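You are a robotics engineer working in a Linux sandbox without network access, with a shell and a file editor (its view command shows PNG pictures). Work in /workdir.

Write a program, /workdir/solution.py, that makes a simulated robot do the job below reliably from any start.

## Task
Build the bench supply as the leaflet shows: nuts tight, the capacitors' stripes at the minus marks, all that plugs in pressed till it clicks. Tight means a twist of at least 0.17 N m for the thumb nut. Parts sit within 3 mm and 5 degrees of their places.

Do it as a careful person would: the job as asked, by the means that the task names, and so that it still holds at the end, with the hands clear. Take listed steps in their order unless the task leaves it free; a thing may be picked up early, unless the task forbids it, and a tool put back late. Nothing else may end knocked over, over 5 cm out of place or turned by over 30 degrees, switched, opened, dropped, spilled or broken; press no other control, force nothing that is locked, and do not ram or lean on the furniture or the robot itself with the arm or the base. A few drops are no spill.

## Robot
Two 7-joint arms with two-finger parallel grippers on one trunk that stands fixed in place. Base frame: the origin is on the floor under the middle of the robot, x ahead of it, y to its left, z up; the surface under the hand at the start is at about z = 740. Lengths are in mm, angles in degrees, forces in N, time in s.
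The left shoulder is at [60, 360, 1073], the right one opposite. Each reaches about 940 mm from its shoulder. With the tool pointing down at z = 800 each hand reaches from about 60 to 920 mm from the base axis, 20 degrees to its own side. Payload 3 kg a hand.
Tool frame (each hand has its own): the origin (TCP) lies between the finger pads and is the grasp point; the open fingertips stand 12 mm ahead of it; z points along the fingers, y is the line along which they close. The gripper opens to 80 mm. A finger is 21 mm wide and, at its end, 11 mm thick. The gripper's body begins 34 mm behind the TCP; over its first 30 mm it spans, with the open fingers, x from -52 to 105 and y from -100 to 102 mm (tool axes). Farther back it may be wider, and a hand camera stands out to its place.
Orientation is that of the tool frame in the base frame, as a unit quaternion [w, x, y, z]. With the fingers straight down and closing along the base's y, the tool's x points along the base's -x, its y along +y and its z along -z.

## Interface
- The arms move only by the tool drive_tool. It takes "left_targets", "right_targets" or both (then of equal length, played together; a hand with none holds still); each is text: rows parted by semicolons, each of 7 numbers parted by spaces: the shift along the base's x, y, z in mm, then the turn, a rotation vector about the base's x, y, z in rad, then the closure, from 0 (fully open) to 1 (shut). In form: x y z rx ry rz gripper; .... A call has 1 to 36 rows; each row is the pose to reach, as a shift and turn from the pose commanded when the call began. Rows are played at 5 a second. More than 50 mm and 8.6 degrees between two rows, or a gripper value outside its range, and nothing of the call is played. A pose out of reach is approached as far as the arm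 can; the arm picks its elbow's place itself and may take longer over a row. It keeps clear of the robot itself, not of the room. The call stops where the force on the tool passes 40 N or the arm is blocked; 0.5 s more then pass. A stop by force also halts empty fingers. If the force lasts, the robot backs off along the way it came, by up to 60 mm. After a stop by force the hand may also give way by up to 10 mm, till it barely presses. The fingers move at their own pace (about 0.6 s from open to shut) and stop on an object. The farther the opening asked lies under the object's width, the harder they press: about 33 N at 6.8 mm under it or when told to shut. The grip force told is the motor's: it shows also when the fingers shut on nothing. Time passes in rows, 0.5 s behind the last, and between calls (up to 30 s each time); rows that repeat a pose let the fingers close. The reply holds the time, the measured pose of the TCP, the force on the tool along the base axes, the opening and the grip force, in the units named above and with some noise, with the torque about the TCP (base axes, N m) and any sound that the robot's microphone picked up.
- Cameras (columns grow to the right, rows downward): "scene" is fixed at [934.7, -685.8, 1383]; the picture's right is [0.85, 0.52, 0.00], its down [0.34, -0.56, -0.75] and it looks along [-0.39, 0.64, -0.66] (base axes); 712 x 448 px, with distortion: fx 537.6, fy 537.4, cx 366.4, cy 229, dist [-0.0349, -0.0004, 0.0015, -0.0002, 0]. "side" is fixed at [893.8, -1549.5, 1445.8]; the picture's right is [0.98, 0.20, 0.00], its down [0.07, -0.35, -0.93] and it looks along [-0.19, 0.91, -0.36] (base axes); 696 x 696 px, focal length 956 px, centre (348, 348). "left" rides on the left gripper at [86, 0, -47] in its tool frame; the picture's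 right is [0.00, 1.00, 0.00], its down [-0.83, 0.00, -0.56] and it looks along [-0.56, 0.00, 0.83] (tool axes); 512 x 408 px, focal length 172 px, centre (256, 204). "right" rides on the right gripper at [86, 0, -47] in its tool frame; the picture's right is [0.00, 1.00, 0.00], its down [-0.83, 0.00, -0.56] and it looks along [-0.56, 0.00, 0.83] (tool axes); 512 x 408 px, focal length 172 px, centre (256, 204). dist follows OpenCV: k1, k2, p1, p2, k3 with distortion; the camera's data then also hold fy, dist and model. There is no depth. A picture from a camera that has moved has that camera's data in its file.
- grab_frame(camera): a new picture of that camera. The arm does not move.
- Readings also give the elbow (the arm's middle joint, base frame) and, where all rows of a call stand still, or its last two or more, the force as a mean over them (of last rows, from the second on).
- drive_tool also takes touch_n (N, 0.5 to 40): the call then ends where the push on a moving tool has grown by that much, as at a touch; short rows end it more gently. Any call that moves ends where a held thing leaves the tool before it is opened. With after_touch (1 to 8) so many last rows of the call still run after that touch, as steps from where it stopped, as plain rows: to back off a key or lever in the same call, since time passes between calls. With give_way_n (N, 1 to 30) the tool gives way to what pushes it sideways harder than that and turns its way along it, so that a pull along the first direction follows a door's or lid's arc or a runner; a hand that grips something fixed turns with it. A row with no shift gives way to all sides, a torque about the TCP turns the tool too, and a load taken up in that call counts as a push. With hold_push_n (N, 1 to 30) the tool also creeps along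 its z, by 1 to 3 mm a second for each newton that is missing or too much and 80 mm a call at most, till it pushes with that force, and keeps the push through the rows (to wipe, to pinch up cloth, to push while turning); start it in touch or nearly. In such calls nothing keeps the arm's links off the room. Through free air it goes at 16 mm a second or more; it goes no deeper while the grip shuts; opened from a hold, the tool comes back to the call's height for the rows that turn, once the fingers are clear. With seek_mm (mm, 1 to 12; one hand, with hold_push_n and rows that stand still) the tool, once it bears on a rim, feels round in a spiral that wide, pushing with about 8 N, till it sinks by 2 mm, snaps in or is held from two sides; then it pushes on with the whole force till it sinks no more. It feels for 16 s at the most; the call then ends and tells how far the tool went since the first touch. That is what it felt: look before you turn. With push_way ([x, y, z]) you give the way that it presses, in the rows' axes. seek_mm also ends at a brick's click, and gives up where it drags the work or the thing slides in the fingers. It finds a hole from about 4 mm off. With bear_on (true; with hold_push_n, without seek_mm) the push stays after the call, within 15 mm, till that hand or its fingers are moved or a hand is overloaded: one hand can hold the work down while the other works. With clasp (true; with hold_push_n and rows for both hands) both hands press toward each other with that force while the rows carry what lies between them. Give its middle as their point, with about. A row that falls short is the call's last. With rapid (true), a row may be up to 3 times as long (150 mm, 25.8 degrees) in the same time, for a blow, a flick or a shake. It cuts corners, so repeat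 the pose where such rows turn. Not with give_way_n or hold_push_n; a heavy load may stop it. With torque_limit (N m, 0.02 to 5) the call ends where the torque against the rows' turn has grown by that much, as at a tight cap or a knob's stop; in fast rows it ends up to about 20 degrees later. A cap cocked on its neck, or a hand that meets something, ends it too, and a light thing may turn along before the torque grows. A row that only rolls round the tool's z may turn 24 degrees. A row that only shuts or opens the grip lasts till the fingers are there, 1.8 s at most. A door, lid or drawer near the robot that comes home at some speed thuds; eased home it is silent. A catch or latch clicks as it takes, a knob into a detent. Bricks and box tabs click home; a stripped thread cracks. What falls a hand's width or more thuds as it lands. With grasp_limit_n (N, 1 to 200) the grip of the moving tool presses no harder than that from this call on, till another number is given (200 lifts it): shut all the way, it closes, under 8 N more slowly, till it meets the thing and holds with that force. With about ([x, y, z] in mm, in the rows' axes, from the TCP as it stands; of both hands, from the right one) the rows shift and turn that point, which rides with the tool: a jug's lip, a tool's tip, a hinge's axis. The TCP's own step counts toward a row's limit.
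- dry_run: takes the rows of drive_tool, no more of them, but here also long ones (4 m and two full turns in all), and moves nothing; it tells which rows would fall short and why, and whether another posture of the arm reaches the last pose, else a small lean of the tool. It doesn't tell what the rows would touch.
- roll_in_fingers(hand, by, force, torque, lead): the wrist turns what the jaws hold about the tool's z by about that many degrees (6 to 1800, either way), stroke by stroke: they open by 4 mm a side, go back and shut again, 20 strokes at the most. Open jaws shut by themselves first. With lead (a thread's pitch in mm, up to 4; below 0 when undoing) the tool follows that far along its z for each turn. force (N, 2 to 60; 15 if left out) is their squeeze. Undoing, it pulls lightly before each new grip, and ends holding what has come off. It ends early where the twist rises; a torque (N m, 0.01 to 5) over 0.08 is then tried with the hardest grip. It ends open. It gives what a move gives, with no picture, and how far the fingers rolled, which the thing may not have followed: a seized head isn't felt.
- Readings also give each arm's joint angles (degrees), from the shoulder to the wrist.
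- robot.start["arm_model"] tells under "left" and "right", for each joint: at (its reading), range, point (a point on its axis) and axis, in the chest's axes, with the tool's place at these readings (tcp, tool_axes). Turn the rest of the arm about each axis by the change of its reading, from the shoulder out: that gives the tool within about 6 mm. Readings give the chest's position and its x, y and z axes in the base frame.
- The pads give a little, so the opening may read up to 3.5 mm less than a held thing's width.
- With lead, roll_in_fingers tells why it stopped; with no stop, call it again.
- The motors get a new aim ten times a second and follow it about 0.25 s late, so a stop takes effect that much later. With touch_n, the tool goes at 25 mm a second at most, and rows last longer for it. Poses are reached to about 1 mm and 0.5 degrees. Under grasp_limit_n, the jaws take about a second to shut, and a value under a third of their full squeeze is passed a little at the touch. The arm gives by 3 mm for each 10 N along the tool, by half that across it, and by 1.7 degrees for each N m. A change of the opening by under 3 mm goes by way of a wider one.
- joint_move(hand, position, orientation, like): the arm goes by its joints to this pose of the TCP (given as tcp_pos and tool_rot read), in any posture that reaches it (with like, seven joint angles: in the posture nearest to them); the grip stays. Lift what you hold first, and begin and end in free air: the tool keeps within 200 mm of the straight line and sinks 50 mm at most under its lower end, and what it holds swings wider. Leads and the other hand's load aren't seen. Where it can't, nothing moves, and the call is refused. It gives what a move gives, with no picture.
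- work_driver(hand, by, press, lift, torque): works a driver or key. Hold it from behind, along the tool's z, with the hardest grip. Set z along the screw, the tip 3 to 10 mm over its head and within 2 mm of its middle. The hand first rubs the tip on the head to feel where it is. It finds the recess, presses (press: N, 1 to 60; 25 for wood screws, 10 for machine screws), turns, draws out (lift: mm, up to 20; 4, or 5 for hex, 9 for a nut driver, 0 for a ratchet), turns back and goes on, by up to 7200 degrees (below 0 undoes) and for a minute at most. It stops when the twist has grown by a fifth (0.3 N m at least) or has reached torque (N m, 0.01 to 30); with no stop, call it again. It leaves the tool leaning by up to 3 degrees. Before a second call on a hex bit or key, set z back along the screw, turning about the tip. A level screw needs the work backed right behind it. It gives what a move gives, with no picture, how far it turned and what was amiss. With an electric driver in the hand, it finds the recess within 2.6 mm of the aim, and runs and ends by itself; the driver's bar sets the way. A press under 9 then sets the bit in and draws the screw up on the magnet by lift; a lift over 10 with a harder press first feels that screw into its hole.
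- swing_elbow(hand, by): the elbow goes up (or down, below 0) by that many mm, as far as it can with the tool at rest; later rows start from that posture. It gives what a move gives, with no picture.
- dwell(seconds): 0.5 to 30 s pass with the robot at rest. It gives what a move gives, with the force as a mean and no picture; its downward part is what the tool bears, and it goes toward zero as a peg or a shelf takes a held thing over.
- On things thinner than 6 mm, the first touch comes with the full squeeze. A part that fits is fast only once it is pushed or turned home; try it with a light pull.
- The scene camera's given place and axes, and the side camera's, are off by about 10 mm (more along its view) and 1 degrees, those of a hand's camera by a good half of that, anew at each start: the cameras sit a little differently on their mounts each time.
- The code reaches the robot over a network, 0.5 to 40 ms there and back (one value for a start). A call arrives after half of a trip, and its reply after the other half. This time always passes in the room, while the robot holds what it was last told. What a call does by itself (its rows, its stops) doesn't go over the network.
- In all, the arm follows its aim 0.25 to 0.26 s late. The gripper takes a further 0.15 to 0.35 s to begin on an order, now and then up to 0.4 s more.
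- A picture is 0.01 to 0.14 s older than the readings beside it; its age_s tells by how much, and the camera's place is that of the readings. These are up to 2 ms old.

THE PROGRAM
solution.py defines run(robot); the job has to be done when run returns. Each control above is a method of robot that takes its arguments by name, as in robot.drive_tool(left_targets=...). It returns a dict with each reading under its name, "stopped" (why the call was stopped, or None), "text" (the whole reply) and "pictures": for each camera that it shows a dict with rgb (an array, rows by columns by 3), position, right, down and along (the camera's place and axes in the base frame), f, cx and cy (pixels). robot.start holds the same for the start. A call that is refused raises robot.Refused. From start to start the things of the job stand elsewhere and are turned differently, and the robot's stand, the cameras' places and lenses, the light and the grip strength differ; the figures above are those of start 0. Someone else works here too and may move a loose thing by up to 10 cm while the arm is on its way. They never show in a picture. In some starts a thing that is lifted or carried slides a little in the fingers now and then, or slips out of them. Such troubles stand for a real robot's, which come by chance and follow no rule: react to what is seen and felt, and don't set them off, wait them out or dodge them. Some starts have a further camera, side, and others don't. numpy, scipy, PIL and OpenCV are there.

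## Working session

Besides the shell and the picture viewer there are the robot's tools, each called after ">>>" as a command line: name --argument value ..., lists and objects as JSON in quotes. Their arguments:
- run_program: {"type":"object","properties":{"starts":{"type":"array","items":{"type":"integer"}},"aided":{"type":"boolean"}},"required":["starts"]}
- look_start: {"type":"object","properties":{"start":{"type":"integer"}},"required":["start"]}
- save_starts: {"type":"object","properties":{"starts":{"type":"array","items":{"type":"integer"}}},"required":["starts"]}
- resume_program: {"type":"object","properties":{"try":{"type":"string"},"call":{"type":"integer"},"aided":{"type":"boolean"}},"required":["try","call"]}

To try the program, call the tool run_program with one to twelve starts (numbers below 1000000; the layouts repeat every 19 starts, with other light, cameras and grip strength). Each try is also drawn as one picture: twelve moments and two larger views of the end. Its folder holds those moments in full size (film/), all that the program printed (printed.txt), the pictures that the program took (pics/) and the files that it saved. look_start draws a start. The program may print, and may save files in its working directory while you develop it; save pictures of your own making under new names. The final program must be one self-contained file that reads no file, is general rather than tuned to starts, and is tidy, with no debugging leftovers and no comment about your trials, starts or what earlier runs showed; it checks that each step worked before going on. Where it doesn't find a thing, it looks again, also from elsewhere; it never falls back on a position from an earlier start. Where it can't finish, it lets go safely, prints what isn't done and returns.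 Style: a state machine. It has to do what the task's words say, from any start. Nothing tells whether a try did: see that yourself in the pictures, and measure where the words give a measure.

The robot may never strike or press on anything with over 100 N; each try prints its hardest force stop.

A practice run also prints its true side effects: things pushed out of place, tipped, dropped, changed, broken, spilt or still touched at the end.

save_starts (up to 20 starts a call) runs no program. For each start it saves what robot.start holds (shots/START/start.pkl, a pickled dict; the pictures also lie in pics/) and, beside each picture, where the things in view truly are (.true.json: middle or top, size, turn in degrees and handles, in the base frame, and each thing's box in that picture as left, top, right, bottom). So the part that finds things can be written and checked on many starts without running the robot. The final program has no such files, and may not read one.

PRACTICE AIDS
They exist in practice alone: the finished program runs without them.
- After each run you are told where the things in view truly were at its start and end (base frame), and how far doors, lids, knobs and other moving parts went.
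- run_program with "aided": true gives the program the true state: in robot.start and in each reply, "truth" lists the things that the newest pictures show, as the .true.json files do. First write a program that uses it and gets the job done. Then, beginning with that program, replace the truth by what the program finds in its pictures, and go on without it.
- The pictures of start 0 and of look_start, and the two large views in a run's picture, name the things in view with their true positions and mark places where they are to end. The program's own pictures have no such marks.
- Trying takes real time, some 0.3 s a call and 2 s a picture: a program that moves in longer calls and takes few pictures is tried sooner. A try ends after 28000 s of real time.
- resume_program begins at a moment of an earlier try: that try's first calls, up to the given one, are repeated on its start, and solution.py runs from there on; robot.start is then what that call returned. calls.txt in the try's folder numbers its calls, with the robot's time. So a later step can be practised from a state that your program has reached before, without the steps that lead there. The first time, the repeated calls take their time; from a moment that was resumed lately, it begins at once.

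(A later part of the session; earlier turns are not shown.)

```bash
cd /workdir; ls; ls dev | head -100; wc -l src/*
```

```text
dev
pics
runs
shots
solution.py
src
start0
a.png
all19.sh
b.png
b_005_start10.pkl
b_005_start4.pkl
b_014_start0.pkl
b_014_start2.pkl
b_014_start5.pkl
b_014_start8.pkl
ba.py
c1.py
c2.py
crop.py
d1.py
d2.py
d3.py
d4.py
d5.py
d6.py
dl.sh
dl2.sh
e10.py
e11.py
e12.py
e13.py
e20.py
e21.py
e22.py
e23.py
e24.py
e25.py
e26.py
e27.py
e28.py
e29.py
e3.py
e30.py
e31.py
e32.py
e33.py
e34.py
e35.py
e36.py
e37.py
e38.py
e39.py
e4.py
e40.py
e41.py
e42.py
e43.py
e44.py
e45.py
e46.py
e5.py
e6.py
e7.py
e8.py
e9.py
ed.py
endv.py
ev.py
geo.py
hook.py
inhand.py
k5.py
k6.py
k7.py
k8.py
k9.py
last.py
leaf.py
lg.sh
lg2.sh
lib0.py
lint.py
m1.png
m2.png
meas.py
meas2.py
meas3.py
meas4.py
mk.py
mock.py
mont.py
o1.py
off.py
p1.py
p2.py
s1.pkl
snaps.py
src_bak1
src_bak10
src_bak11
src_bak12
src_bak2
src_bak3
src_bak4
src_bak5
src_bak6
   123 src/a_geom.py
   123 src/b_shapes.py
   157 src/c_parts.py
   203 src/d_view.py
   327 src/e_find.py
   186 src/f_arm.py
   223 src/g_bench.py
   388 src/h_plan.py
   513 src/i_job.py
  2243 total
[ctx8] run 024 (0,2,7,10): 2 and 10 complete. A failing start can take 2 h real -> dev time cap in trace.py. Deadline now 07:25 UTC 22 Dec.
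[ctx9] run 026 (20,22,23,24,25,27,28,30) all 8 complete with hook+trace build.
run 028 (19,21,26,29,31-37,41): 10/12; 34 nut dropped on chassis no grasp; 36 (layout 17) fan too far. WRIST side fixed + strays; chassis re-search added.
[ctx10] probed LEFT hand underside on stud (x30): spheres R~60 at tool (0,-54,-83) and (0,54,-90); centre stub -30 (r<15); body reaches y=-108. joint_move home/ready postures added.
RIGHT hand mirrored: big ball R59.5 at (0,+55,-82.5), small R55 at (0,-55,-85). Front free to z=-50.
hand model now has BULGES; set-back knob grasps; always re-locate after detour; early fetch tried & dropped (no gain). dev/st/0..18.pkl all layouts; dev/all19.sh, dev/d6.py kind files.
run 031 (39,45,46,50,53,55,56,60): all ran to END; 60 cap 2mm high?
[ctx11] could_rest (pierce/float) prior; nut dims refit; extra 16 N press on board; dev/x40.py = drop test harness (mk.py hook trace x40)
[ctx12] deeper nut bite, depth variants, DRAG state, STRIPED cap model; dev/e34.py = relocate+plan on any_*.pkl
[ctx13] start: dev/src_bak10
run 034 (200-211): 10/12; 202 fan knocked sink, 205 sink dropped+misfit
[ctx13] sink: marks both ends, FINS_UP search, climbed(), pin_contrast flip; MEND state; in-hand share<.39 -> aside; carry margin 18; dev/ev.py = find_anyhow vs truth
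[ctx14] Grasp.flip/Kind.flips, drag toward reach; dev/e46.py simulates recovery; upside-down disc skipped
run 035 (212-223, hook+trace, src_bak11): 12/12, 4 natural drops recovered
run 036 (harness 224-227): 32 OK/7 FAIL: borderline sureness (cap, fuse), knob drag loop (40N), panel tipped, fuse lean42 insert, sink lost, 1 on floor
```

```bash
cd /workdir; cat src/i_job.py
```

```text
# ---------------------------------------------------------------- the job

# Where each hand's camera looks from, in the chassis's frame: x, y, z, yaw from that frame's y, and lean.
VIEWPOINTS = {
    "right": ((190, 60, 190, -90, 0), (200, 90, 200, -50, 10), (230, -80, 250, 0, 0), (250, -210, 170, 0, 0),
              (170, -70, 210, 0, 25), (50, 20, 220, 0, -15), (100, -40, 190, 60, 0), (200, 130, 200, 140, -15),
              (310, 100, 210, 140, -25)),
    "left": ((-230, -120, 250, 0, 0), (-255, -130, 170, 0, 0), (-145, -72, 190, 0, 25), (-5, -60, 190, 0, 0),
             (-60, 90, 220, 0, -20), (-195, 50, 170, 0, 0), (-275, 30, 190, -60, 0), (-145, 10, 190, -90, 0),
             (-145, 110, 190, -130, 0))}
MOST_SETBACKS = 20
TIGHT = 0.25
# How far above its seat a part may still be when it has gone in.
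SEATED = {Fixing.RACK: 1.5, Fixing.STACK: 1.5, Fixing.SCREW: 8, Fixing.CLIP: 6, Fixing.PLUG: -math.inf}


class State(Enum):
    SURVEY = "survey"
    CHOOSE = "choose"
    LOCATE = "locate"
    DRAG = "drag"
    PICK = "pick"
    CARRY = "carry"
    INSERT = "insert"
    FASTEN = "fasten"
    RELEASE = "release"
    PRESS = "press"
    CHECK = "check"
    MEND = "mend"
    RECOVER = "recover"
    LET_GO = "let_go"
    FINISH = "finish"
    DONE = "done"


class Job:
    """The state machine. Each state is a method that returns the next state or raises Trouble."""

    def __init__(self, robot):
        self.robot, self.sounds = robot, []
        self.arms = [Arm(robot, side, self.sounds) for side in ("right", "left")]
        self.todo, self.blocked, self.plugged, self.setbacks = leaflet_steps(), [], [], 0
        self.bench = self.plan = self.located = None

    @property
    def arm(self):
        """The arm in use; the other one waits at its home."""
        return self.arms[0]

    def run(self):
        state = State.SURVEY
        while state is not State.DONE:
            try:
                state = getattr(self, state.value)()
            except (Trouble, self.robot.Refused) as trouble:
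                print(f"{state.value}: {trouble}")
                if isinstance(trouble, Slip):
                    self.part_is_loose()
                self.setbacks += 1
                state = {State.RECOVER: State.LET_GO, State.LET_GO: State.FINISH,
                         State.FINISH: State.DONE}.get(state, State.RECOVER)

    # -------- states

    def survey(self):
        """Finds the chassis, then looks all round it with each hand, which also calibrates the cameras."""
        glimpses = [] if self.setbacks else [arm.view(self.robot.start) for arm in self.arms]
        self.arms[1].swing(self.arms[1].home, HOME_POSTURE)
        self.unwind()
        bench = Bench(Thing(CHASSIS, find_chassis(itertools.chain(glimpses, self.overviews()))))
        views, points = [], []
        for arm in self.arms:
            self.use(arm)
            own = [self.look_from(bench.chassis.pose, *viewpoint) for viewpoint in VIEWPOINTS[arm.side]]
            points.append(self.calibrate(own, bench.chassis))
            views += own
        bench.chassis.pose = fit(CHASSIS, bench.chassis.pose, views)[0]
        bench.leaflet = find_leaflet(np.vstack(points), bench.chassis.pose[:3, 3])
        bench.take_stock(views)
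        self.bench = bench
        return State.CHOOSE

    def choose(self):
        """Plans the next step. A part that has tumbled, or is awkward to bring in one go, is first put aside."""
        self.plan = None
        if self.open_catches() > 0 and self.setbacks <= MOST_SETBACKS:
            return State.MEND
        if not self.todo or self.setbacks > MOST_SETBACKS:
            return State.FINISH
        if self.bench is None:
            return State.SURVEY
        if self.bench.missing():
            return State.LOCATE
        step = self.todo[0]
        things = self.bench.loose(step.kind)
        if self.located in things:
            things = [self.located]
            if step.fixing is Fixing.STACK and self.sits(self.located.pose, step):
                return self.tick_off(self.located)
        planners = [Planner(self.bench, self.arms, thing, step) for thing in things]
        plans = self.feasible(best_first(entry for planner in planners for entry in planner.direct()))
        if not plans or plans[0].score < 0.4:
            plans += self.feasible(planners[0].roundabout())
        if not plans:
            self.blocked = []
            if self.located in things:
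                return State.DRAG
            self.bench.lose(things[0])
            raise Trouble(f"there is no way to take the {step.kind.name}")
        self.plan = max(plans, key=lambda plan: plan.score)
        return State.PICK

    def locate(self):
        """Looks for a part that has been moved or has fallen, from all round each place where it may be."""
        bench = self.bench
        kind = bench.missing()[0]
        for target in bench.hiding_places(kind):
            views = self.look_round(target, kind)
            pose, sureness = find_anyhow(kind, views, target, 90, bench.things, bench.last_pose(kind))
            middle = carry(pose, kind.middle)
            if sureness > 0.3 and (sureness < 0.65 or np.linalg.norm((middle - target)[:2]) > 35):
                views = self.look_round(middle - 10 * UP, kind)
                pose, sureness = find_anyhow(kind, views, middle, 30, bench.things, pose)
            self.located = bench.found(kind, pose, views) if sureness > SURE else None
            if self.located:
                return State.CHOOSE
        print(f"the {kind.name} is not to be found")
        return State.FINISH

    def drag(self):
        """Drags a part that the fingers cannot get round into the open, under the shut fingertips."""
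        thing = self.located
        found = Planner(self.bench, self.arms, thing, None).drag()
        if found:
            arm, tool, way = found
            self.touch(arm, tool)
            strokes = round(np.linalg.norm(way) / 10)
            for stroke in range(strokes):
                arm.press(4, 3 if stroke else 12)
                bearing = raised(arm.pose, -1.3)
                if not arm.glide(bearing, shift(*way / strokes) @ bearing, stride=3, touch_n=12):
                    break
            arm.glide(raised(arm.pose, 30), stride=10)
        self.bench.lose(thing)
        raise Trouble(f"the {thing.kind.name} could not be taken as it lay")

    def pick(self):
        """Looks at the part from close by, takes it and lifts it."""
        plan, thing = self.plan, self.plan.thing
        self.use(plan.arm)
        arm = self.arm
        arm.closure = closure_for(plan.pick.opening)
        self.travel(drawn_back(plan.approach, 45))
        if thing is not self.located:
            pose, sureness = judge(thing.kind, thing.pose, [arm.look()], self.bench.others(thing))
            if sureness < 0.3:
                raise Trouble(f"the {thing.kind.name} is no longer where it was")
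            thing.pose = pose
        if not all(any(arm.glide(drawn_back(plan.approach, height), stride=stride, touch_n=5) for _ in range(2))
                   for height, stride in ((4, 8), (0, 3))):
            self.blocked.append(plan.approach)
            raise Trouble(f"something is in the way to the {thing.kind.name}")
        arm.set_opening(0, grasp_limit_n=200)
        if not self.grips():
            raise Trouble(f"the fingers did not get the {thing.kind.name}")
        x, _, z = (inverse(arm.pose) @ plan.approach)[:3, 3]
        arm.held = shift(x, 0, z) @ inverse(plan.grasp.pose)
        if not arm.glide(raised(arm.pose, 8 + thing.kind.pins * upright(thing.pose)), stride=5, touch_n=15):
            arm.held = None
            raise Trouble(f"the {thing.kind.name} did not come up")
        return State.CARRY

    def carry(self):
        """Brings the part over its seat and looks at both."""
        step = self.plan.step
        self.travel(raised(self.goal(), step.entry + (12 if step.detour else 20)))
        view = self.arm.look()
        self.check_hold(view)
        if not step.detour:
            seat = self.bench.seat(step)
            self.check_base(view)
            if distance(seat, self.bench.seat(step)) > 6:
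                self.setbacks += 1
                return State.CARRY if self.setbacks < MOST_SETBACKS else State.LET_GO
        return State.INSERT

    def insert(self):
        """Lowers the part into its seat. Where it lands on a rim it is set down anew, then felt in."""
        arm, step, snaps = self.arm, self.plan.step, self.sounds.count("snap")
        floor = {Fixing.CLIP: 3.5, Fixing.REST: -9}.get(step.fixing, -4)

        def seated():
            return self.sounds.count("snap") > snaps or self.height() < SEATED[step.fixing]

        def short_of(depth):
            return not seated() and self.height() > step.entry - depth

        for attempt in range(3):
            for height, stride in ((8, 6), (4, 2), (1.5, 2))[attempt > 0:]:
                arm.glide(raised(self.goal(), step.entry + height), stride=stride, touch_n=4 + 11 * (attempt > 0))
            arm.glide(raised(self.goal(), floor), stride=2, touch_n=4)
            if step.fixing is Fixing.REST:
                return State.RELEASE
            if self.height() > step.entry + 8:
                break
            for force in (8, 13, 19):
                if force == 13 and attempt > 0 and short_of(4):
                    arm.seek()
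                if seated() or force > 8 and short_of(1.5):
                    break
                arm.press(force, self.height() - floor + (force / 2 if floor < 0 else 0))
            deep = step.fixing is not Fixing.PLUG and self.height() < min(step.entry - 4, SEATED[step.fixing] + 6)
            if self.grips() and (seated() or deep):
                if step.base is BOARD:
                    arm.press(16, 12)  # A socket may click before the part is fully home.
                return State.FASTEN if step.fixing is Fixing.SCREW else State.RELEASE
        raise Trouble(f"the {step.kind.name} did not go in")

    def fasten(self):
        """Spins the nut down with a light grip, stroke by stroke, then tightens it with a hard one."""
        arm, seat = self.arm, self.bench.seat(self.plan.step)
        height, snug = np.clip(self.height(), 0, 7), False
        seat[:2, 3] = (arm.pose @ arm.held)[:2, 3]
        self.plan.thing.pose, arm.held = seat, None
        for _ in range(20):
            start = shift(*seat[:3, 3] + (height + 23) * UP) @ pointing_down(0)
            start = start @ turn("z", -arm.easy_yaw(start) - 140)
            arm.set_opening(33)
            if not arm.drive(arm.line(arm.pose, start, turning=22), rapid=True):
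                raise Trouble("the hand cannot turn round the nut")
            arm.set_opening(0, grasp_limit_n=200 if snug else 12)
            if not self.grips():
                raise Trouble("the nut is not on its stud")
            angles = np.arange(2, 61, 2) if snug else np.arange(22, 287, 22)
            arm.drive([arm.pose @ shift(z=a / 360) @ turn("z", a) for a in angles], torque_limit=TIGHT if snug else 0.1)
            resisted = "torque grew" in arm.text
            if snug and resisted:
                return State.RELEASE
            height, snug = max(height - angles[-1] / 360, 0), resisted
        raise Trouble("the nut does not get tight")

    def release(self):
        """Lets go and draws the hand up."""
        arm, plan, step = self.arm, self.plan, self.plan.step
        plan.thing.pose = arm.pose @ arm.held if step.fixing is Fixing.REST else self.bench.seat(step)
        self.open_and_rise(plan.end.opening)
        if step.detour:
            self.setbacks += 1
            self.bench.lose(plan.thing)
            return State.CHOOSE
        return State.PRESS if step.clicks else State.CHECK

    def press(self):
        """Pushes the part home, if it has not been heard to click yet."""
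        self.push_home(self.plan.thing, lambda: self.open_catches() < 0)
        return State.CHECK

    def check(self):
        """Looks whether the part sits where it should, unless a click or a tight thread has told so."""
        step, thing = self.plan.step, self.plan.thing
        if step.clicks and "snap" not in self.sounds:
            raise Trouble(f"the {thing.kind.name} has not clicked")
        if (step.fixing is Fixing.STACK or "pop" in self.sounds) and not self.seen_in_place(thing, step):
            raise Trouble(f"the {thing.kind.name} is not seen in its place")
        return self.tick_off(thing)

    def mend(self):
        """A catch has let go: pushes on what is plugged in, the latest first. What has come out is built in anew."""
        for step, thing in self.plugged[::-1]:
            if all(rider.base is not thing for rider in self.bench.things) and not self.seen_in_place(thing, step):
                self.plugged.remove((step, thing))
                self.todo.insert(0, step)
                self.bench.lose(thing)
                break
            if self.push_home(thing, lambda: self.open_catches() <= 0):
                break
        else:
            print("not done: a catch has let go and has not clicked again")
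        self.sounds.clear()
        return State.CHOOSE

    def recover(self):
        """After trouble, a part in the hand is tried once more and then put aside; any other is looked for anew."""
        arm, plan = self.arm, self.plan
        if plan is None:
            return State.CHOOSE
        if arm.held is None or not self.grips():
            return State.LET_GO
        plan.failures += 1
        if plan.failures > 1:
            planner = Planner(self.bench, self.arms, plan.thing, plan.step)
            aside = not plan.step.detour and planner.put_down(arm, plan.grasp)
            if not aside:
                return State.LET_GO
            self.plan, self.located = aside, plan.thing
        arm.glide(raised(arm.pose, 8), stride=3, touch_n=15)
        return State.CARRY

    def let_go(self):
        """Sets down what may be in the hand, and notes the part as one to look for."""
        arm = self.arm
        if arm.held is not None and self.grips():
            arm.glide(raised(arm.pose, TABLE + 10 - arm.pose[2, 3]), stride=3, touch_n=4)
        self.part_is_loose()
        self.bench.lose(self.plan.thing)
        self.open_and_rise(self.plan.pick.opening)
        return State.CHOOSE

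    def finish(self):
        """Tells what is not done, and takes the hand away."""
        for step in self.todo:
            print(f"not done: step {step.number}, the {step.kind.name}")
        self.park()
        return State.DONE

    # -------- keeping track

    def tick_off(self, thing):
        step = self.todo.pop(0)
        thing.base = self.bench.all(step.base)[0]
        self.plugged += [(step, thing)] * step.clicks
        self.located, self.blocked, self.setbacks = None, [], 0
        self.sounds[:] = ["pop"] * (self.open_catches() + step.clicks)
        return State.CHOOSE

    def part_is_loose(self):
        if self.arm.held is not None:
            self.plan.thing.pose, self.arm.held = self.arm.pose @ self.arm.held, None

    def sits(self, pose, step):
        """Whether a part at this pose is in the seat of the step."""
        seat = self.bench.seat(step)
        askew = 0 if step.any_turn else wrap(yaw_of(pose) - yaw_of(seat), step.kind.period or 360)
        return distance(pose, seat) < 2.8 and tilt_of(pose) < 3 and abs(askew) < 4.5

    def goal(self):
        """The tool's pose at which the part in hand sits in its seat."""
        return self.bench.seat(self.plan.step) @ inverse(self.arm.held)

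    def height(self):
        """How far the part in hand is above its seat."""
        return self.arm.pose[2, 3] - self.goal()[2, 3]

    def open_catches(self):
        """How many more catches have been heard to let go than to take, since the last step was done."""
        return self.sounds.count("pop") - self.sounds.count("snap")

    def grips(self):
        return self.arm.closure == 1 and -4 < self.arm.opening - self.plan.grasp.width < 3

    # -------- moving

    def use(self, arm):
        """Only one arm is over the bench at a time."""
        if arm is not self.arm:
            self.park()
            self.arms = self.arms[::-1]
            arm.swing(arm.ready, READY_POSTURE)

    def park(self):
        self.travel(self.arm.ready)
        self.arm.swing(self.arm.home, HOME_POSTURE)

    def unwind(self):
        """Takes the hand high over the bench, and the joints to the middle of their ranges."""
        self.travel(self.arm.ready)
        self.arm.swing(self.arm.ready, READY_POSTURE)

    def travel(self, goal):
        arm = self.arm
        load = () if arm.held is None else (self.plan.thing, arm.held)
        rows = self.bench.route(arm, goal, *load) if self.bench else arm.line(arm.pose, goal)
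        if not arm.drive(rows + rows[-1:]):
            raise Trouble("the arm was stopped on its way")

    def touch(self, arm, tool):
        """Brings the shut fingertips to just above this pose."""
        self.use(arm)
        arm.closure = 1.0
        self.travel(raised(tool, 20))
        arm.glide(raised(tool, 6), stride=5, touch_n=4)

    def push_home(self, thing, latched):
        """Pushes on the thing, harder and harder, till latched says that it is enough; tells whether it does."""
        found = not latched() and Planner(self.bench, self.arms, thing, None).push()
        if found:
            arm, tool = found
            self.touch(arm, tool)
            for force in (4, 9, 15):
                if not latched():
                    arm.press(force, arm.pose[2, 3] - tool[2, 3] + 2 + force / 2)
            arm.glide(raised(arm.pose, 30), stride=10)
        return latched()

    def open_and_rise(self, opening):
        arm = self.arm
        arm.held = None
        arm.set_opening(opening)
        arm.glide(drawn_back(arm.pose, 10), stride=5)
        arm.glide(drawn_back(arm.pose, 30))

    def feasible(self, plans):
        """A list with the first of the plans that the arm can really follow, or an empty one."""
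        tried = []
        for plan in plans:
            end = self.bench.seat(plan.step) @ plan.grasp.pose
            if (any(distance(plan.approach, pose) < 6 and angle(plan.approach, pose) < 12 for pose in self.blocked)
                    or any(angle(plan.approach, a) < 5 and angle(end, b) < 60 for a, b in tried)):
                continue
            tried.append((plan.approach, end))
            over, above = raised(plan.approach, 70), raised(end, 70)
            way = [over, plan.approach, over, above, end]
            self.use(plan.arm)
            if distance(self.arm.pose, self.arm.ready) > 20 and not self.arm.reaches(way):
                self.unwind()
            if self.arm.reaches(way):
                return [plan]
            if len(tried) > 25:
                break
        return []

    # -------- looking

    def look_from(self, frame, x, y, z, yaw, lean):
        """A picture with the camera at this place in the frame, facing yaw from the frame's y."""
        self.arm.glide(frame @ shift(x, y, z) @ pointing_down(90 + yaw, lean) @ shift(*-CAMERA))
        return self.arm.look()

    def overviews(self):
        """Pictures from high above the bench, one after the other."""
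        for y, yaw in itertools.product((0, -200, 200), (-45, -90)):
            yield self.look_from(shift(z=TABLE), 450, y, 330, yaw, 0)

    def look_round(self, target, kind):
        """Up to four pictures of the target from all round, high enough to clear a part of this kind."""
        choices = [(arm, viewpoints(self.bench, arm, target, 42 + 1.5 * min(kind.span, 35))) for arm in self.arms]
        arm, tools = max(choices, key=lambda choice: min(len(choice[1]), 13))
        self.use(arm)
        tools = [tools[i] for i in sorted({int(share * len(tools)) for share in (0.1, 0.37, 0.63, 0.9)}) if tools]
        if tools and arm.stance(arm.pose)[3] > np.mean([arm.stance(tool)[3] for tool in tools]):
            tools.reverse()
        arm.closure, views = 0.0, []
        for tool in tools:
            arm.drive(self.bench.route(arm, tool) + [tool])
            views.append(arm.look())
        return views or [arm.look()]

    def seen_in_place(self, thing, step):
        """Whether the part shows in its seat: from where the hand is or, failing that, from all round."""
        def shows(views, least):
            pose, sureness = judge(thing.kind, thing.pose, views, self.bench.others(thing))
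            return sureness > least and self.sits(pose, step)

        return (shows([self.arm.look()], 0.55)
                or shows(self.look_round(carry(thing.pose, thing.kind.middle), thing.kind), 0.4))

    def calibrate(self, views, chassis):
        """Learns the mount and the colour cast of the camera in use; returns the points found on the way."""
        arm = self.arm
        for view in views:
            view.remount(np.eye(4))
            view.bench_colour = np.zeros(3)
        mount, points = calibrate(views)
        for view in views:
            view.remount(mount)
        chassis.pose, share = best_chassis(Area(views, chassis.pose, (190, 140), 2.6))
        if share < 0.5:
            raise Trouble("the chassis is not seen well")
        arm.mount = mount @ refine_mount(views, chassis)
        for view in views:
            view.remount(arm.mount)
        around = np.vstack([rectangle((300 + gap, 190 + gap), 0)[:, :3] for gap in (0, 20, 40)])
        arm.bench_colour = np.median(colour_of(carry(chassis.pose, around), views, [chassis])[0], axis=0)
        for view in views:
            view.bench_colour = arm.bench_colour
        return points

    def check_hold(self, view):
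        """Sees whether the part has slid or turned in the fingers."""
        arm, plan, thing = self.arm, self.plan, self.plan.thing
        if not self.grips():
            raise Slip(f"the {thing.kind.name} is no longer in the fingers")
        others, believed = self.bench.others(thing), arm.pose @ arm.held
        down = arm.pose[:3, :3] @ -plan.approach[2, :3]
        sight = carry(believed, thing.kind.middle) - view.eye
        end_on = sight @ down > 0.93 * np.linalg.norm(sight)
        slid = [shift(*slide * down) @ believed for slide in ((0,) if end_on else (0, 3, 6))]
        pose, share = surest(fit(thing.kind, pose, [view], others, (0.3, 0.3, 2, 0, 0, 0), reaches=(3, 2, 1.5))
                             for pose in slid)
        slide = (pose - believed)[:3, 3] @ down
        pose = shift(*slide * down) @ believed if abs(slide) > 1.5 else believed
        turned, better = fit(thing.kind, pose, [view], others, (2, 0.3, 2, 0, 4, 2), arm.pose, reaches=(4, 3, 2, 1.5))
        thing.pose = turned if better > share + (0 if plan.grasp.tumbled else 0.2) else pose
        arm.held = inverse(arm.pose) @ thing.pose
        if max(share, better) < 0.39 and not plan.step.detour:
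            plan.failures += 1
            raise Trouble(f"the {thing.kind.name} has turned in the fingers")

    def check_base(self, view):
        """Sees where the chassis stands now, and the board or panel on it if the part is to go there."""
        bench, arm = self.bench, self.arm
        if not bench.follow_chassis(view):
            arm.glide(raised(arm.pose, 70), stride=20)
            bench.follow_chassis(arm.look())
        base = bench.all(self.plan.step.base)[0]
        if base is not bench.chassis:
            bench.move(base, fit(base.kind, base.pose, [view], bench.others(base), (1, 1, 0, 0, 0, 0.6))[0])


def run(robot):
    Job(robot).run()
```

```bash
cd /workdir; cat src/h_plan.py
```

```text
# ---------------------------------------------------------------- the leaflet's steps

class Fixing(Enum):
    REST = "stands loose on the bench"
    RACK = "stands in its rack"
    STACK = "slides into its place"
    SCREW = "is screwed down a stud"
    PLUG = "is pressed in till it clicks"
    CLIP = "is let go just short of its seat and pushed home"


@dataclass(eq=False)
class Step:
    """A part's seat on its base, how far above the seat it begins to enter, and what holds it there."""
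    number: int
    kind: Kind
    base: Kind
    seat: np.ndarray
    entry: float
    fixing: Fixing

    @property
    def any_turn(self):
        return self.kind.period == 0 and self.kind is not CAPACITOR

    @property
    def thread(self):
        """How far above its seat the part stops when it is set down."""
        return 6.0 if self.fixing is Fixing.SCREW else 0.0

    @property
    def clicks(self):
        return self.fixing in (Fixing.PLUG, Fixing.CLIP)

    @property
    def detour(self):
        return self.fixing in (Fixing.REST, Fixing.RACK)


def leaflet_steps():
    return [
        *[Step(2, SPACER, CHASSIS, shift(*at, 9), 33, Fixing.STACK) for at in SHORT_STUDS],
        Step(2, RING, CHASSIS, shift(*TALL_STUD, 10), 59, Fixing.STACK),
        Step(3, BOARD, CHASSIS, shift(-37, -43, 23), 19, Fixing.STACK),
        Step(3, DISC, CHASSIS, shift(*TALL_STUD, 40), 29, Fixing.STACK),
        *[Step(4, NUT, CHASSIS, shift(*at, 25), 17, Fixing.SCREW) for at in SHORT_STUDS],
        Step(4, NUT, CHASSIS, shift(*TALL_STUD, 52), 17, Fixing.SCREW),
        *[Step(5, CAPACITOR, BOARD, shift(x, 0, 10), 7, Fixing.PLUG) for x in SOCKETS[1:3]],
        Step(6, RELAY, BOARD, shift(SOCKETS[3], 0, 10), 7, Fixing.PLUG),
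        Step(6, RECTIFIER, BOARD, shift(SOCKETS[0], 0, 10), 7, Fixing.PLUG),
        Step(7, FUSE, CHASSIS, shift(*FUSE_HOLDER, 43), 27, Fixing.PLUG),
        Step(7, SINK, CHASSIS, shift(*SINK_SEAT, 17), 7, Fixing.PLUG),
        Step(7, FAN, CHASSIS, shift(*FAN_SLOT, 9), 13, Fixing.STACK),
        Step(8, PANEL, CHASSIS, shift(101, 0, 9), 8, Fixing.PLUG),
        Step(9, METER, PANEL, shift(*WINDOW, 27), 16, Fixing.CLIP),
        Step(10, RED_KNOB, PANEL, shift(*SHAFTS[0], 46), 11, Fixing.CLIP),
        Step(10, BLUE_KNOB, PANEL, shift(*SHAFTS[1], 46), 11, Fixing.CLIP),
    ]


# ---------------------------------------------------------------- taking hold

@dataclass
class Grasp:
    """The tool's pose on a part that it holds, the part's width there, and what speaks against it.

    With a skew the hand comes at that angle to the part, which turns as the fingers shut.
    With a flip the part is taken to be that other way up, which makes no difference to it.
    """
    pose: np.ndarray
    width: float
    cost: float
    skew: float = 0.0
    tumbled: bool = False
    flip: np.ndarray = field(default_factory=shift)

    @property
    def approach(self):
        return self.flip @ placed(*self.pose[:3, 3], self.skew) @ shift(*-self.pose[:3, 3]) @ self.pose

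    @property
    def span(self):
        return self.width + 41 * abs(math.sin(math.radians(self.skew)))


ROUND, ACROSS, ALONG = range(0, 360, 10), (0, 180), (90, -90)
STEEP, FLAT = (0, -10, 10, -17, 17, -24, 24, -31, -38, -45), (-38, -43, -48, -54)


def from_above(tip, width, yaws=ROUND, at=(0, 0), leans=STEEP, cost=0.0, skew=0.0):
    """Grasps of a standing part, with the fingertips reaching down to the height tip."""
    return [Grasp(shift(*at, tip + tip_depth(lean)) @ pointing_down(yaw, lean), width, cost + 0.006 * abs(lean), skew)
            for lean in leans for yaw in yaws]


KNOB_GRASPS = from_above(3, 20.2) + from_above(8, 20.2, cost=0.1) + [
    replace(grasp, pose=grasp.pose @ shift(z=-5))
    for grasp in from_above(3, 20.2, range(0, 360, 5), leans=FLAT, cost=0.12)]
GRASPS = {
    SPACER: from_above(3, 14) + from_above(7, 14, cost=0.15),
    RING: from_above(19.5, 58.4, leans=(0,)),
    DISC: from_above(3.8, 17.4),
    BOARD: from_above(3.5, 20, ALONG, (-78, -25), (0, 10, -10)),
    NUT: from_above(4.5, 24) + from_above(9.5, 24, cost=0.2),
    CAPACITOR: from_above(15, 21.8) + from_above(24, 21.8, cost=0.1),
    RELAY: from_above(5, 25.6, ACROSS),
    RECTIFIER: from_above(3, 21.4, ACROSS),
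    SINK: from_above(24, 49.8, ACROSS),
    FUSE: from_above(2.5, 16.4),
    FAN: from_above(24, 12, ALONG) + from_above(24, 41, ACROSS) + from_above(29, 41, ACROSS, leans=FLAT, cost=0.05)
    + [grasp for yaw in ALONG for skew in (0, -12, 12, -24, 24)
       for grasp in from_above(27, 12, (yaw,), (0, yaw / 10), FLAT, 0.1, skew)],
    PANEL: from_above(36, 56.4, ALONG, (0, -10)) + from_above(46.5, 44, ACROSS, (0, -28.2), cost=0.05)
    + from_above(34, 19, ACROSS, (0, 60.6), cost=0.5),
    METER: [grasp for tip, cost in ((18.5, 0), (22, 0.15)) for width, yaws in ((42.7, ALONG), (37, ACROSS))
            for grasp in from_above(tip, width, yaws, cost=cost)],
    RED_KNOB: KNOB_GRASPS,
    BLUE_KNOB: KNOB_GRASPS,
}
PUSH_SPOTS = {PANEL: [(*SHAFTS[0], 56), (27, -28, 42.8), (-27, -28, 42.8)]}
BENCH_LEANS = (0, -15, 15, -30, 25, -39, 31, -46, 36, -53)


def hand_depth(lean):
    """How high the TCP has to stay above the bench at this lean."""
    return max(tip_depth(lean) + 1.5, 8 - carry(pointing_down(0, lean), HAND_CORNERS)[:, 2].min())


def upright_grid(xs, zs):
    return np.array([(x, 0, z) for x in xs for z in zs])


def tumbled_grasps(kind, pose):
    """Grasps across the body of a part that is not upright; turning the hand about its y then rights the part."""
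    body, full_bite = kind.solids[0], min(2 + 0.25 * kind.span, 10)
    fall = math.degrees(math.atan2(pose[2, 1], pose[2, 0]))
    for yaw, length, width in body.sections(fall):
        x, y, z = (pose @ turn("z", yaw))[2, :3]
        if abs(y) > 0.37 or width > 66:
            continue
        tilt, skin = math.degrees(math.atan2(x, z)), carry(turn("z", -yaw), kind.skin)
        half = length / 2
        face = upright_grid(np.linspace(-half, half, 1 + int(length / 4)), np.linspace(body.low, body.high, 12))
        places = upright_grid(np.arange(-half - 20, half + 20, 1.5), np.arange(body.low - 20, body.high + 20, 1.5))

        def spare_height(tilt, lean):
            up = turn("y", tilt)[:3, 2]
            return places @ up - (skin @ up).min() - hand_depth(lean)

        for pick_lean in BENCH_LEANS:
            lean = wrap(pick_lean - tilt)
            end_lean, axes = np.clip(lean, -46, 31), pointing_down(0, lean)[:3, :3]
            across, _, deep = np.moveaxis((face @ axes)[None] - (places @ axes)[:, None], -1, 0)
            bite = np.min([10.5 - np.abs(across), 12 - deep, deep + 8], axis=0).max(1).clip(None, full_bite)
            spare = spare_height(tilt, pick_lean), spare_height(end_lean - lean, end_lean)
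            worth = bite + 0.3 * spare[1].clip(None, 0) + 0.05 * np.minimum(*spare).clip(0, 6)
            worth[(spare[0] < 0) | (bite < 3) | (places @ axes[:, 2] > (skin @ axes[:, 2]).min() + 26)] = -np.inf
            for best in {np.where(spare[0] >= least, worth, -np.inf).argmax() for least in (0, 3.5, 8)}:
                if worth[best] > 0:
                    cost = 0.003 * abs(pick_lean) + 0.5 * abs(y) + 0.5 * (1 - bite[best] / full_bite)
                    tool = turn("z", yaw) @ shift(*places[best]) @ pointing_down(0, lean)
                    yield Grasp(tool, width, cost, tumbled=True)


def grasps_for(kind, pose):
    flips = [flip for flip in kind.flips if not upright(pose) and tilt_of(pose @ flip) < tilt_of(pose) + 20]
    tumbled = [replace(grasp, flip=flip) for flip in flips for grasp in tumbled_grasps(kind, pose @ flip)]
    return (GRASPS[kind] if tilt_of(pose) < 25 else []) + tumbled


def tipped(kind, pose, axis):
    """The pose on the bench that a part tips into about this axis when it is let go; in doubt, the worse one."""
    points, angles = carry(pose, kind.skin), np.radians(np.arange(-120, 121, 3))
    middle = points.mean(0)
    ups = np.outer(np.cos(angles), UP) + np.outer(np.sin(angles), np.cross(UP, axis))
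    heights, ends = ((middle - points) @ ups.T).max(0), []
    for i in (38, 42):
        while 0 < i < 80 and heights[i] > heights[i - 1:i + 2].min():
            i += heights[i - 1:i + 2].argmin() - 1
        ends.append(shift(*middle[:2], TABLE + heights[i]) @ spin(angles[i] * axis) @ shift(*-middle) @ pose)
    return levelled(kind, max(ends, key=tilt_of))


# ---------------------------------------------------------------- planning

DETOUR_COST = 0.25


@dataclass
class Hold:
    """A pose of the hand on a part: how comfortable it is, up to 1, and how wide the fingers can open."""
    stance: np.ndarray
    ease: float
    opening: float


@dataclass
class Plan:
    """One way to carry a part to the seat of a step."""
    score: float
    step: Step
    arm: Arm
    thing: Thing
    grasp: Grasp
    pick: Hold
    end: Hold
    failures: int = 0

    @property
    def approach(self):
        return self.thing.pose @ self.grasp.approach


def best_first(entries):
    """Yields plans, the best first. An entry is a score and a plan, or the most to hope for and more entries."""
    queue, order = [], itertools.count()
    while True:
        for score, entry in entries:
            heapq.heappush(queue, (-score, next(order), entry))
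        if not queue:
            return
        entries = heapq.heappop(queue)[2]
        if isinstance(entries, Plan):
            yield entries
            entries = ()


class Planner:
    """Finds ways to bring one thing to the seat of a step, or to a place from which that is easier."""

    def __init__(self, bench, arms, thing, step):
        self.bench, self.arms, self.thing, self.kind, self.step = bench, arms, thing, thing.kind, step
        self.obstacles, self.holds = bench.obstacles(thing), {}

    def hold(self, arm, tool, width):
        """The hand at this pose round something so wide; None if it is out of reach or would touch anything."""
        key = arm.side, width, tuple(tool.round(2).ravel())
        if key not in self.holds:
            reach, options = arm.comfort(tool), []
            for play in (6, 4, 2.5) if reach > 0 else ():
                room = self.bench.room(arm, tool, width + 2 * play, self.obstacles, 10.0)
                if room > 1:
                    options.append((min(reach, (room - 1) / 7) - 0.04 * (6 - play), width + 2 * play))
                if not -3 < room < 8:
                    break
            self.holds[key] = Hold(arm.stance(tool), *max(options)) if options else None
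        return self.holds[key]

    def entries(self, pose, ends):
        """Entries for best_first with the thing at this pose. For a grasp, ends gives costs and groups of steps."""
        for grasp, arm in itertools.product(grasps_for(self.kind, pose), self.arms):
            cost = grasp.cost + 0.03 * (arm is not self.arms[0])
            yield 1 - cost, self.take(arm, grasp, pose, cost, ends)

    def take(self, arm, grasp, pose, cost, ends):
        pick = self.hold(arm, pose @ grasp.approach, grasp.span)
        for more, steps in ends(grasp) if pick else ():
            yield pick.ease - cost - more, self.bring(arm, grasp, pick, cost + more, steps)

    def bring(self, arm, grasp, pick, cost, steps):
        for step in steps:
            end = self.hold(arm, raised(self.bench.seat(step), step.thread) @ grasp.pose, grasp.width)
            if end:
                effort = steps_for(pick.stance - arm.stance(arm.pose), 40) + steps_for(end.stance - pick.stance, 40)
                score = min(pick.ease, end.ease) + 0.1 * (pick.ease + end.ease - 2) - cost - 0.002 * effort
                yield score, Plan(score, step, arm, self.thing, grasp, pick, end)

    def in_seat(self, grasp):
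        """The step with each turn that the part may have. Only parts with pins go in with the hand lying flat."""
        lean, step = heading_of(grasp.pose)[1], self.step
        if -60 < lean < 45 and not (grasp.tumbled and abs(lean) > 25 and not self.kind.pins):
            yaws = range(0, 360, 20) if step.any_turn else (0,)
            yield 0, (replace(step, seat=step.seat @ turn("z", yaw)) for yaw in yaws)

    def aside(self, grasp):
        """The steps that put the part into a hole of its rack, or on a free spot as upright as may be."""
        kind, own_lean = self.kind, heading_of(grasp.pose)[1]
        rise = max(tip_depth(own_lean) + 2 - grasp.pose[2, 3], 0)
        if -60 < own_lean < 45 and rise < kind.pins - 4:
            yaws = range(0, 360, 20) if self.step.any_turn else (0, 180)
            steps = self.detours(self.free_holes, yaws, shift(z=rise), Fixing.RACK, kind.pins - rise)
            yield 0.003 * abs(own_lean), steps
        for lean in (own_lean, *(BENCH_LEANS if grasp.tumbled and abs(own_lean) > 25 else ())):
            if -60 < lean < 40:
                pose = pointing_down(0, lean) @ inverse(grasp.pose)
                height = max(-carry(pose, kind.skin)[:, 2].min(), hand_depth(lean))
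                pose = shift(*-carry(pose, kind.middle)[:2], height) @ pose
                after = raised(tipped(kind, pose, np.array([0, 1, 0])), -TABLE)
                fall = carry(pose, kind.middle)[2] - carry(after, kind.middle)[2]
                cost = 0.003 * abs(lean) + 0.03 * abs(fall) + tilt_of(after) / 60
                yield cost, self.detours(self.free_spots, range(0, 360, 30), pose, Fixing.REST, 0)

    def detours(self, places, yaws, pose, fixing, entry):
        back = inverse(self.bench.chassis.pose)
        for place, yaw in itertools.product(places, yaws):
            yield Step(self.step.number, self.kind, CHASSIS, back @ place @ turn("z", yaw) @ pose, entry, fixing)

    @cached_property
    def free_spots(self):
        return [shift(*spot) for spot in self.bench.free_spots(self.thing)]

    @cached_property
    def free_holes(self):
        return [hole.pose for hole in self.bench.holes if hole.kind is self.kind
                and all(distance(hole.pose, thing.pose) > 8 for thing in self.bench.others(self.thing))]

    def direct(self):
        return self.entries(self.thing.pose, self.in_seat)

    def onward(self, grasp):
        yield from self.in_seat(grasp)
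        if grasp.tumbled:
            yield from ((cost + DETOUR_COST, steps) for cost, steps in self.aside(grasp))

    def roundabout(self):
        """Plans that first put the thing aside, the best first, judged also by how it can go on from there."""
        found = {}
        for plan in itertools.islice(best_first(self.entries(self.thing.pose, self.aside)), 300):
            after = self.bench.seat(plan.step)
            if plan.step.fixing is Fixing.REST:
                after = tipped(self.kind, after, (after @ plan.grasp.pose)[:3, 1])
            key = round(tilt_of(after) / 30), round(plan.end.stance[3] / 60), plan.arm.side
            if key not in found and len(found) < 10:
                following = next(best_first(self.entries(after, self.onward)), None)
                score = min(plan.score + tilt_of(after) / 60, following.score if following else -5)
                found[key] = replace(plan, score=score + 0.05 * plan.score - DETOUR_COST)
        return sorted(found.values(), key=lambda plan: -plan.score)

    def put_down(self, arm, grasp):
        """The best plan to put aside the thing that is in the hand, or None."""
        pick = Hold(arm.stance(arm.pose), 1, arm.opening)
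        return next(best_first((1 - cost, self.bring(arm, grasp, pick, cost, steps))
                               for cost, steps in self.aside(grasp)), None)

    def fingertips(self, spots, way=(0, 0, 0)):
        """An arm and its pose with the shut fingertips on one of the spots, free to go this way from there; or None."""
        for spot, lean, arm in itertools.product(spots, (0, -17, -31, -45), self.arms):
            options = []
            for tool in (shift(*spot) @ grasp.pose for grasp in from_above(0, 0, leans=(lean,))):
                first = self.hold(arm, tool, 0)
                if first and first.ease > -0.1 and self.hold(arm, shift(*way) @ tool, 0):
                    options.append((first.ease - angle(tool, arm.pose) / 360, tool))
            if options:
                return arm, max(options, key=lambda option: option[0])[1]
        return None

    def push(self):
        """An arm and its pose for pushing the thing home, or None."""
        top = max(self.kind.solids, key=lambda solid: solid.high)
        return self.fingertips(carry(self.thing.pose, PUSH_SPOTS.get(self.kind, [(*top.at, top.high)])))

    def drag(self):
        """An arm, its pose on top of the thing and the way by which to drag that into the open; or None."""
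        skin = self.thing.skin()
        walls = KDTree(self.obstacles[self.obstacles[:, 2] > skin[:, 2].min() + 4][:, :2])
        others = [other for other in self.bench.others(self.thing) if other.gap(skin).min() < 45]

        def gap(way):
            return min([other.gap(skin + way + 2 * UP).min() for other in others], default=0)

        def gain(way):
            reach = max(arm.spare_reach(shift(*skin.mean(0) + way) @ pointing_down(-45)) for arm in self.arms)
            return (min(walls.query((skin + way)[:, :2])[0].min(), 25) + 0.6 * min(reach, 40)
                    + 0.4 * min(self.bench.before_leaflet(skin + way), 80) - 0.1 * np.linalg.norm(way))

        ways = [turn("z", yaw)[:3, 0] * length for yaw in range(0, 360, 15) for length in (20, 40, 70)]
        ways = [way for way in ways if self.bench.inside(skin.mean(0) + way) > min(self.bench.inside(skin.mean(0)), 0)
                and min(gap(share * way) for share in np.linspace(0.1, 1, 7)) > min(gap(0 * way), 0) - 1.5]
        top = skin[skin[:, 2] > skin[:, 2].max() - 1.5]
        for way in sorted(ways, key=gain, reverse=True)[:6]:
            middle, ahead = top.mean(0), way / np.linalg.norm(way)
            found = self.fingertips([middle, middle + ahead * max(((top - middle) @ ahead).max() - 3, 7)], way)
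            if found:
                return *found, way
        return None


def viewpoints(bench, arm, target, height):
    """The poses from which this hand can look at the target from about this height, in the order of their yaws."""
    obstacles, tools = bench.obstacles(), []
    for yaw in range(0, 360, 20):
        options = (shift(*target + rise * UP) @ pointing_down(yaw, lean) @ shift(-30, 0, -height)
                   for rise in (0, 25, 50) for lean in (0, -20, 20, -35))
        tools += itertools.islice((tool for tool in options if arm.comfort(tool) > 0.5
                                   and bench.room(arm, tool, 80.0, obstacles, 15.0) > 14), 1)
    return sorted(tools, key=lambda tool: arm.stance(tool)[3])
```

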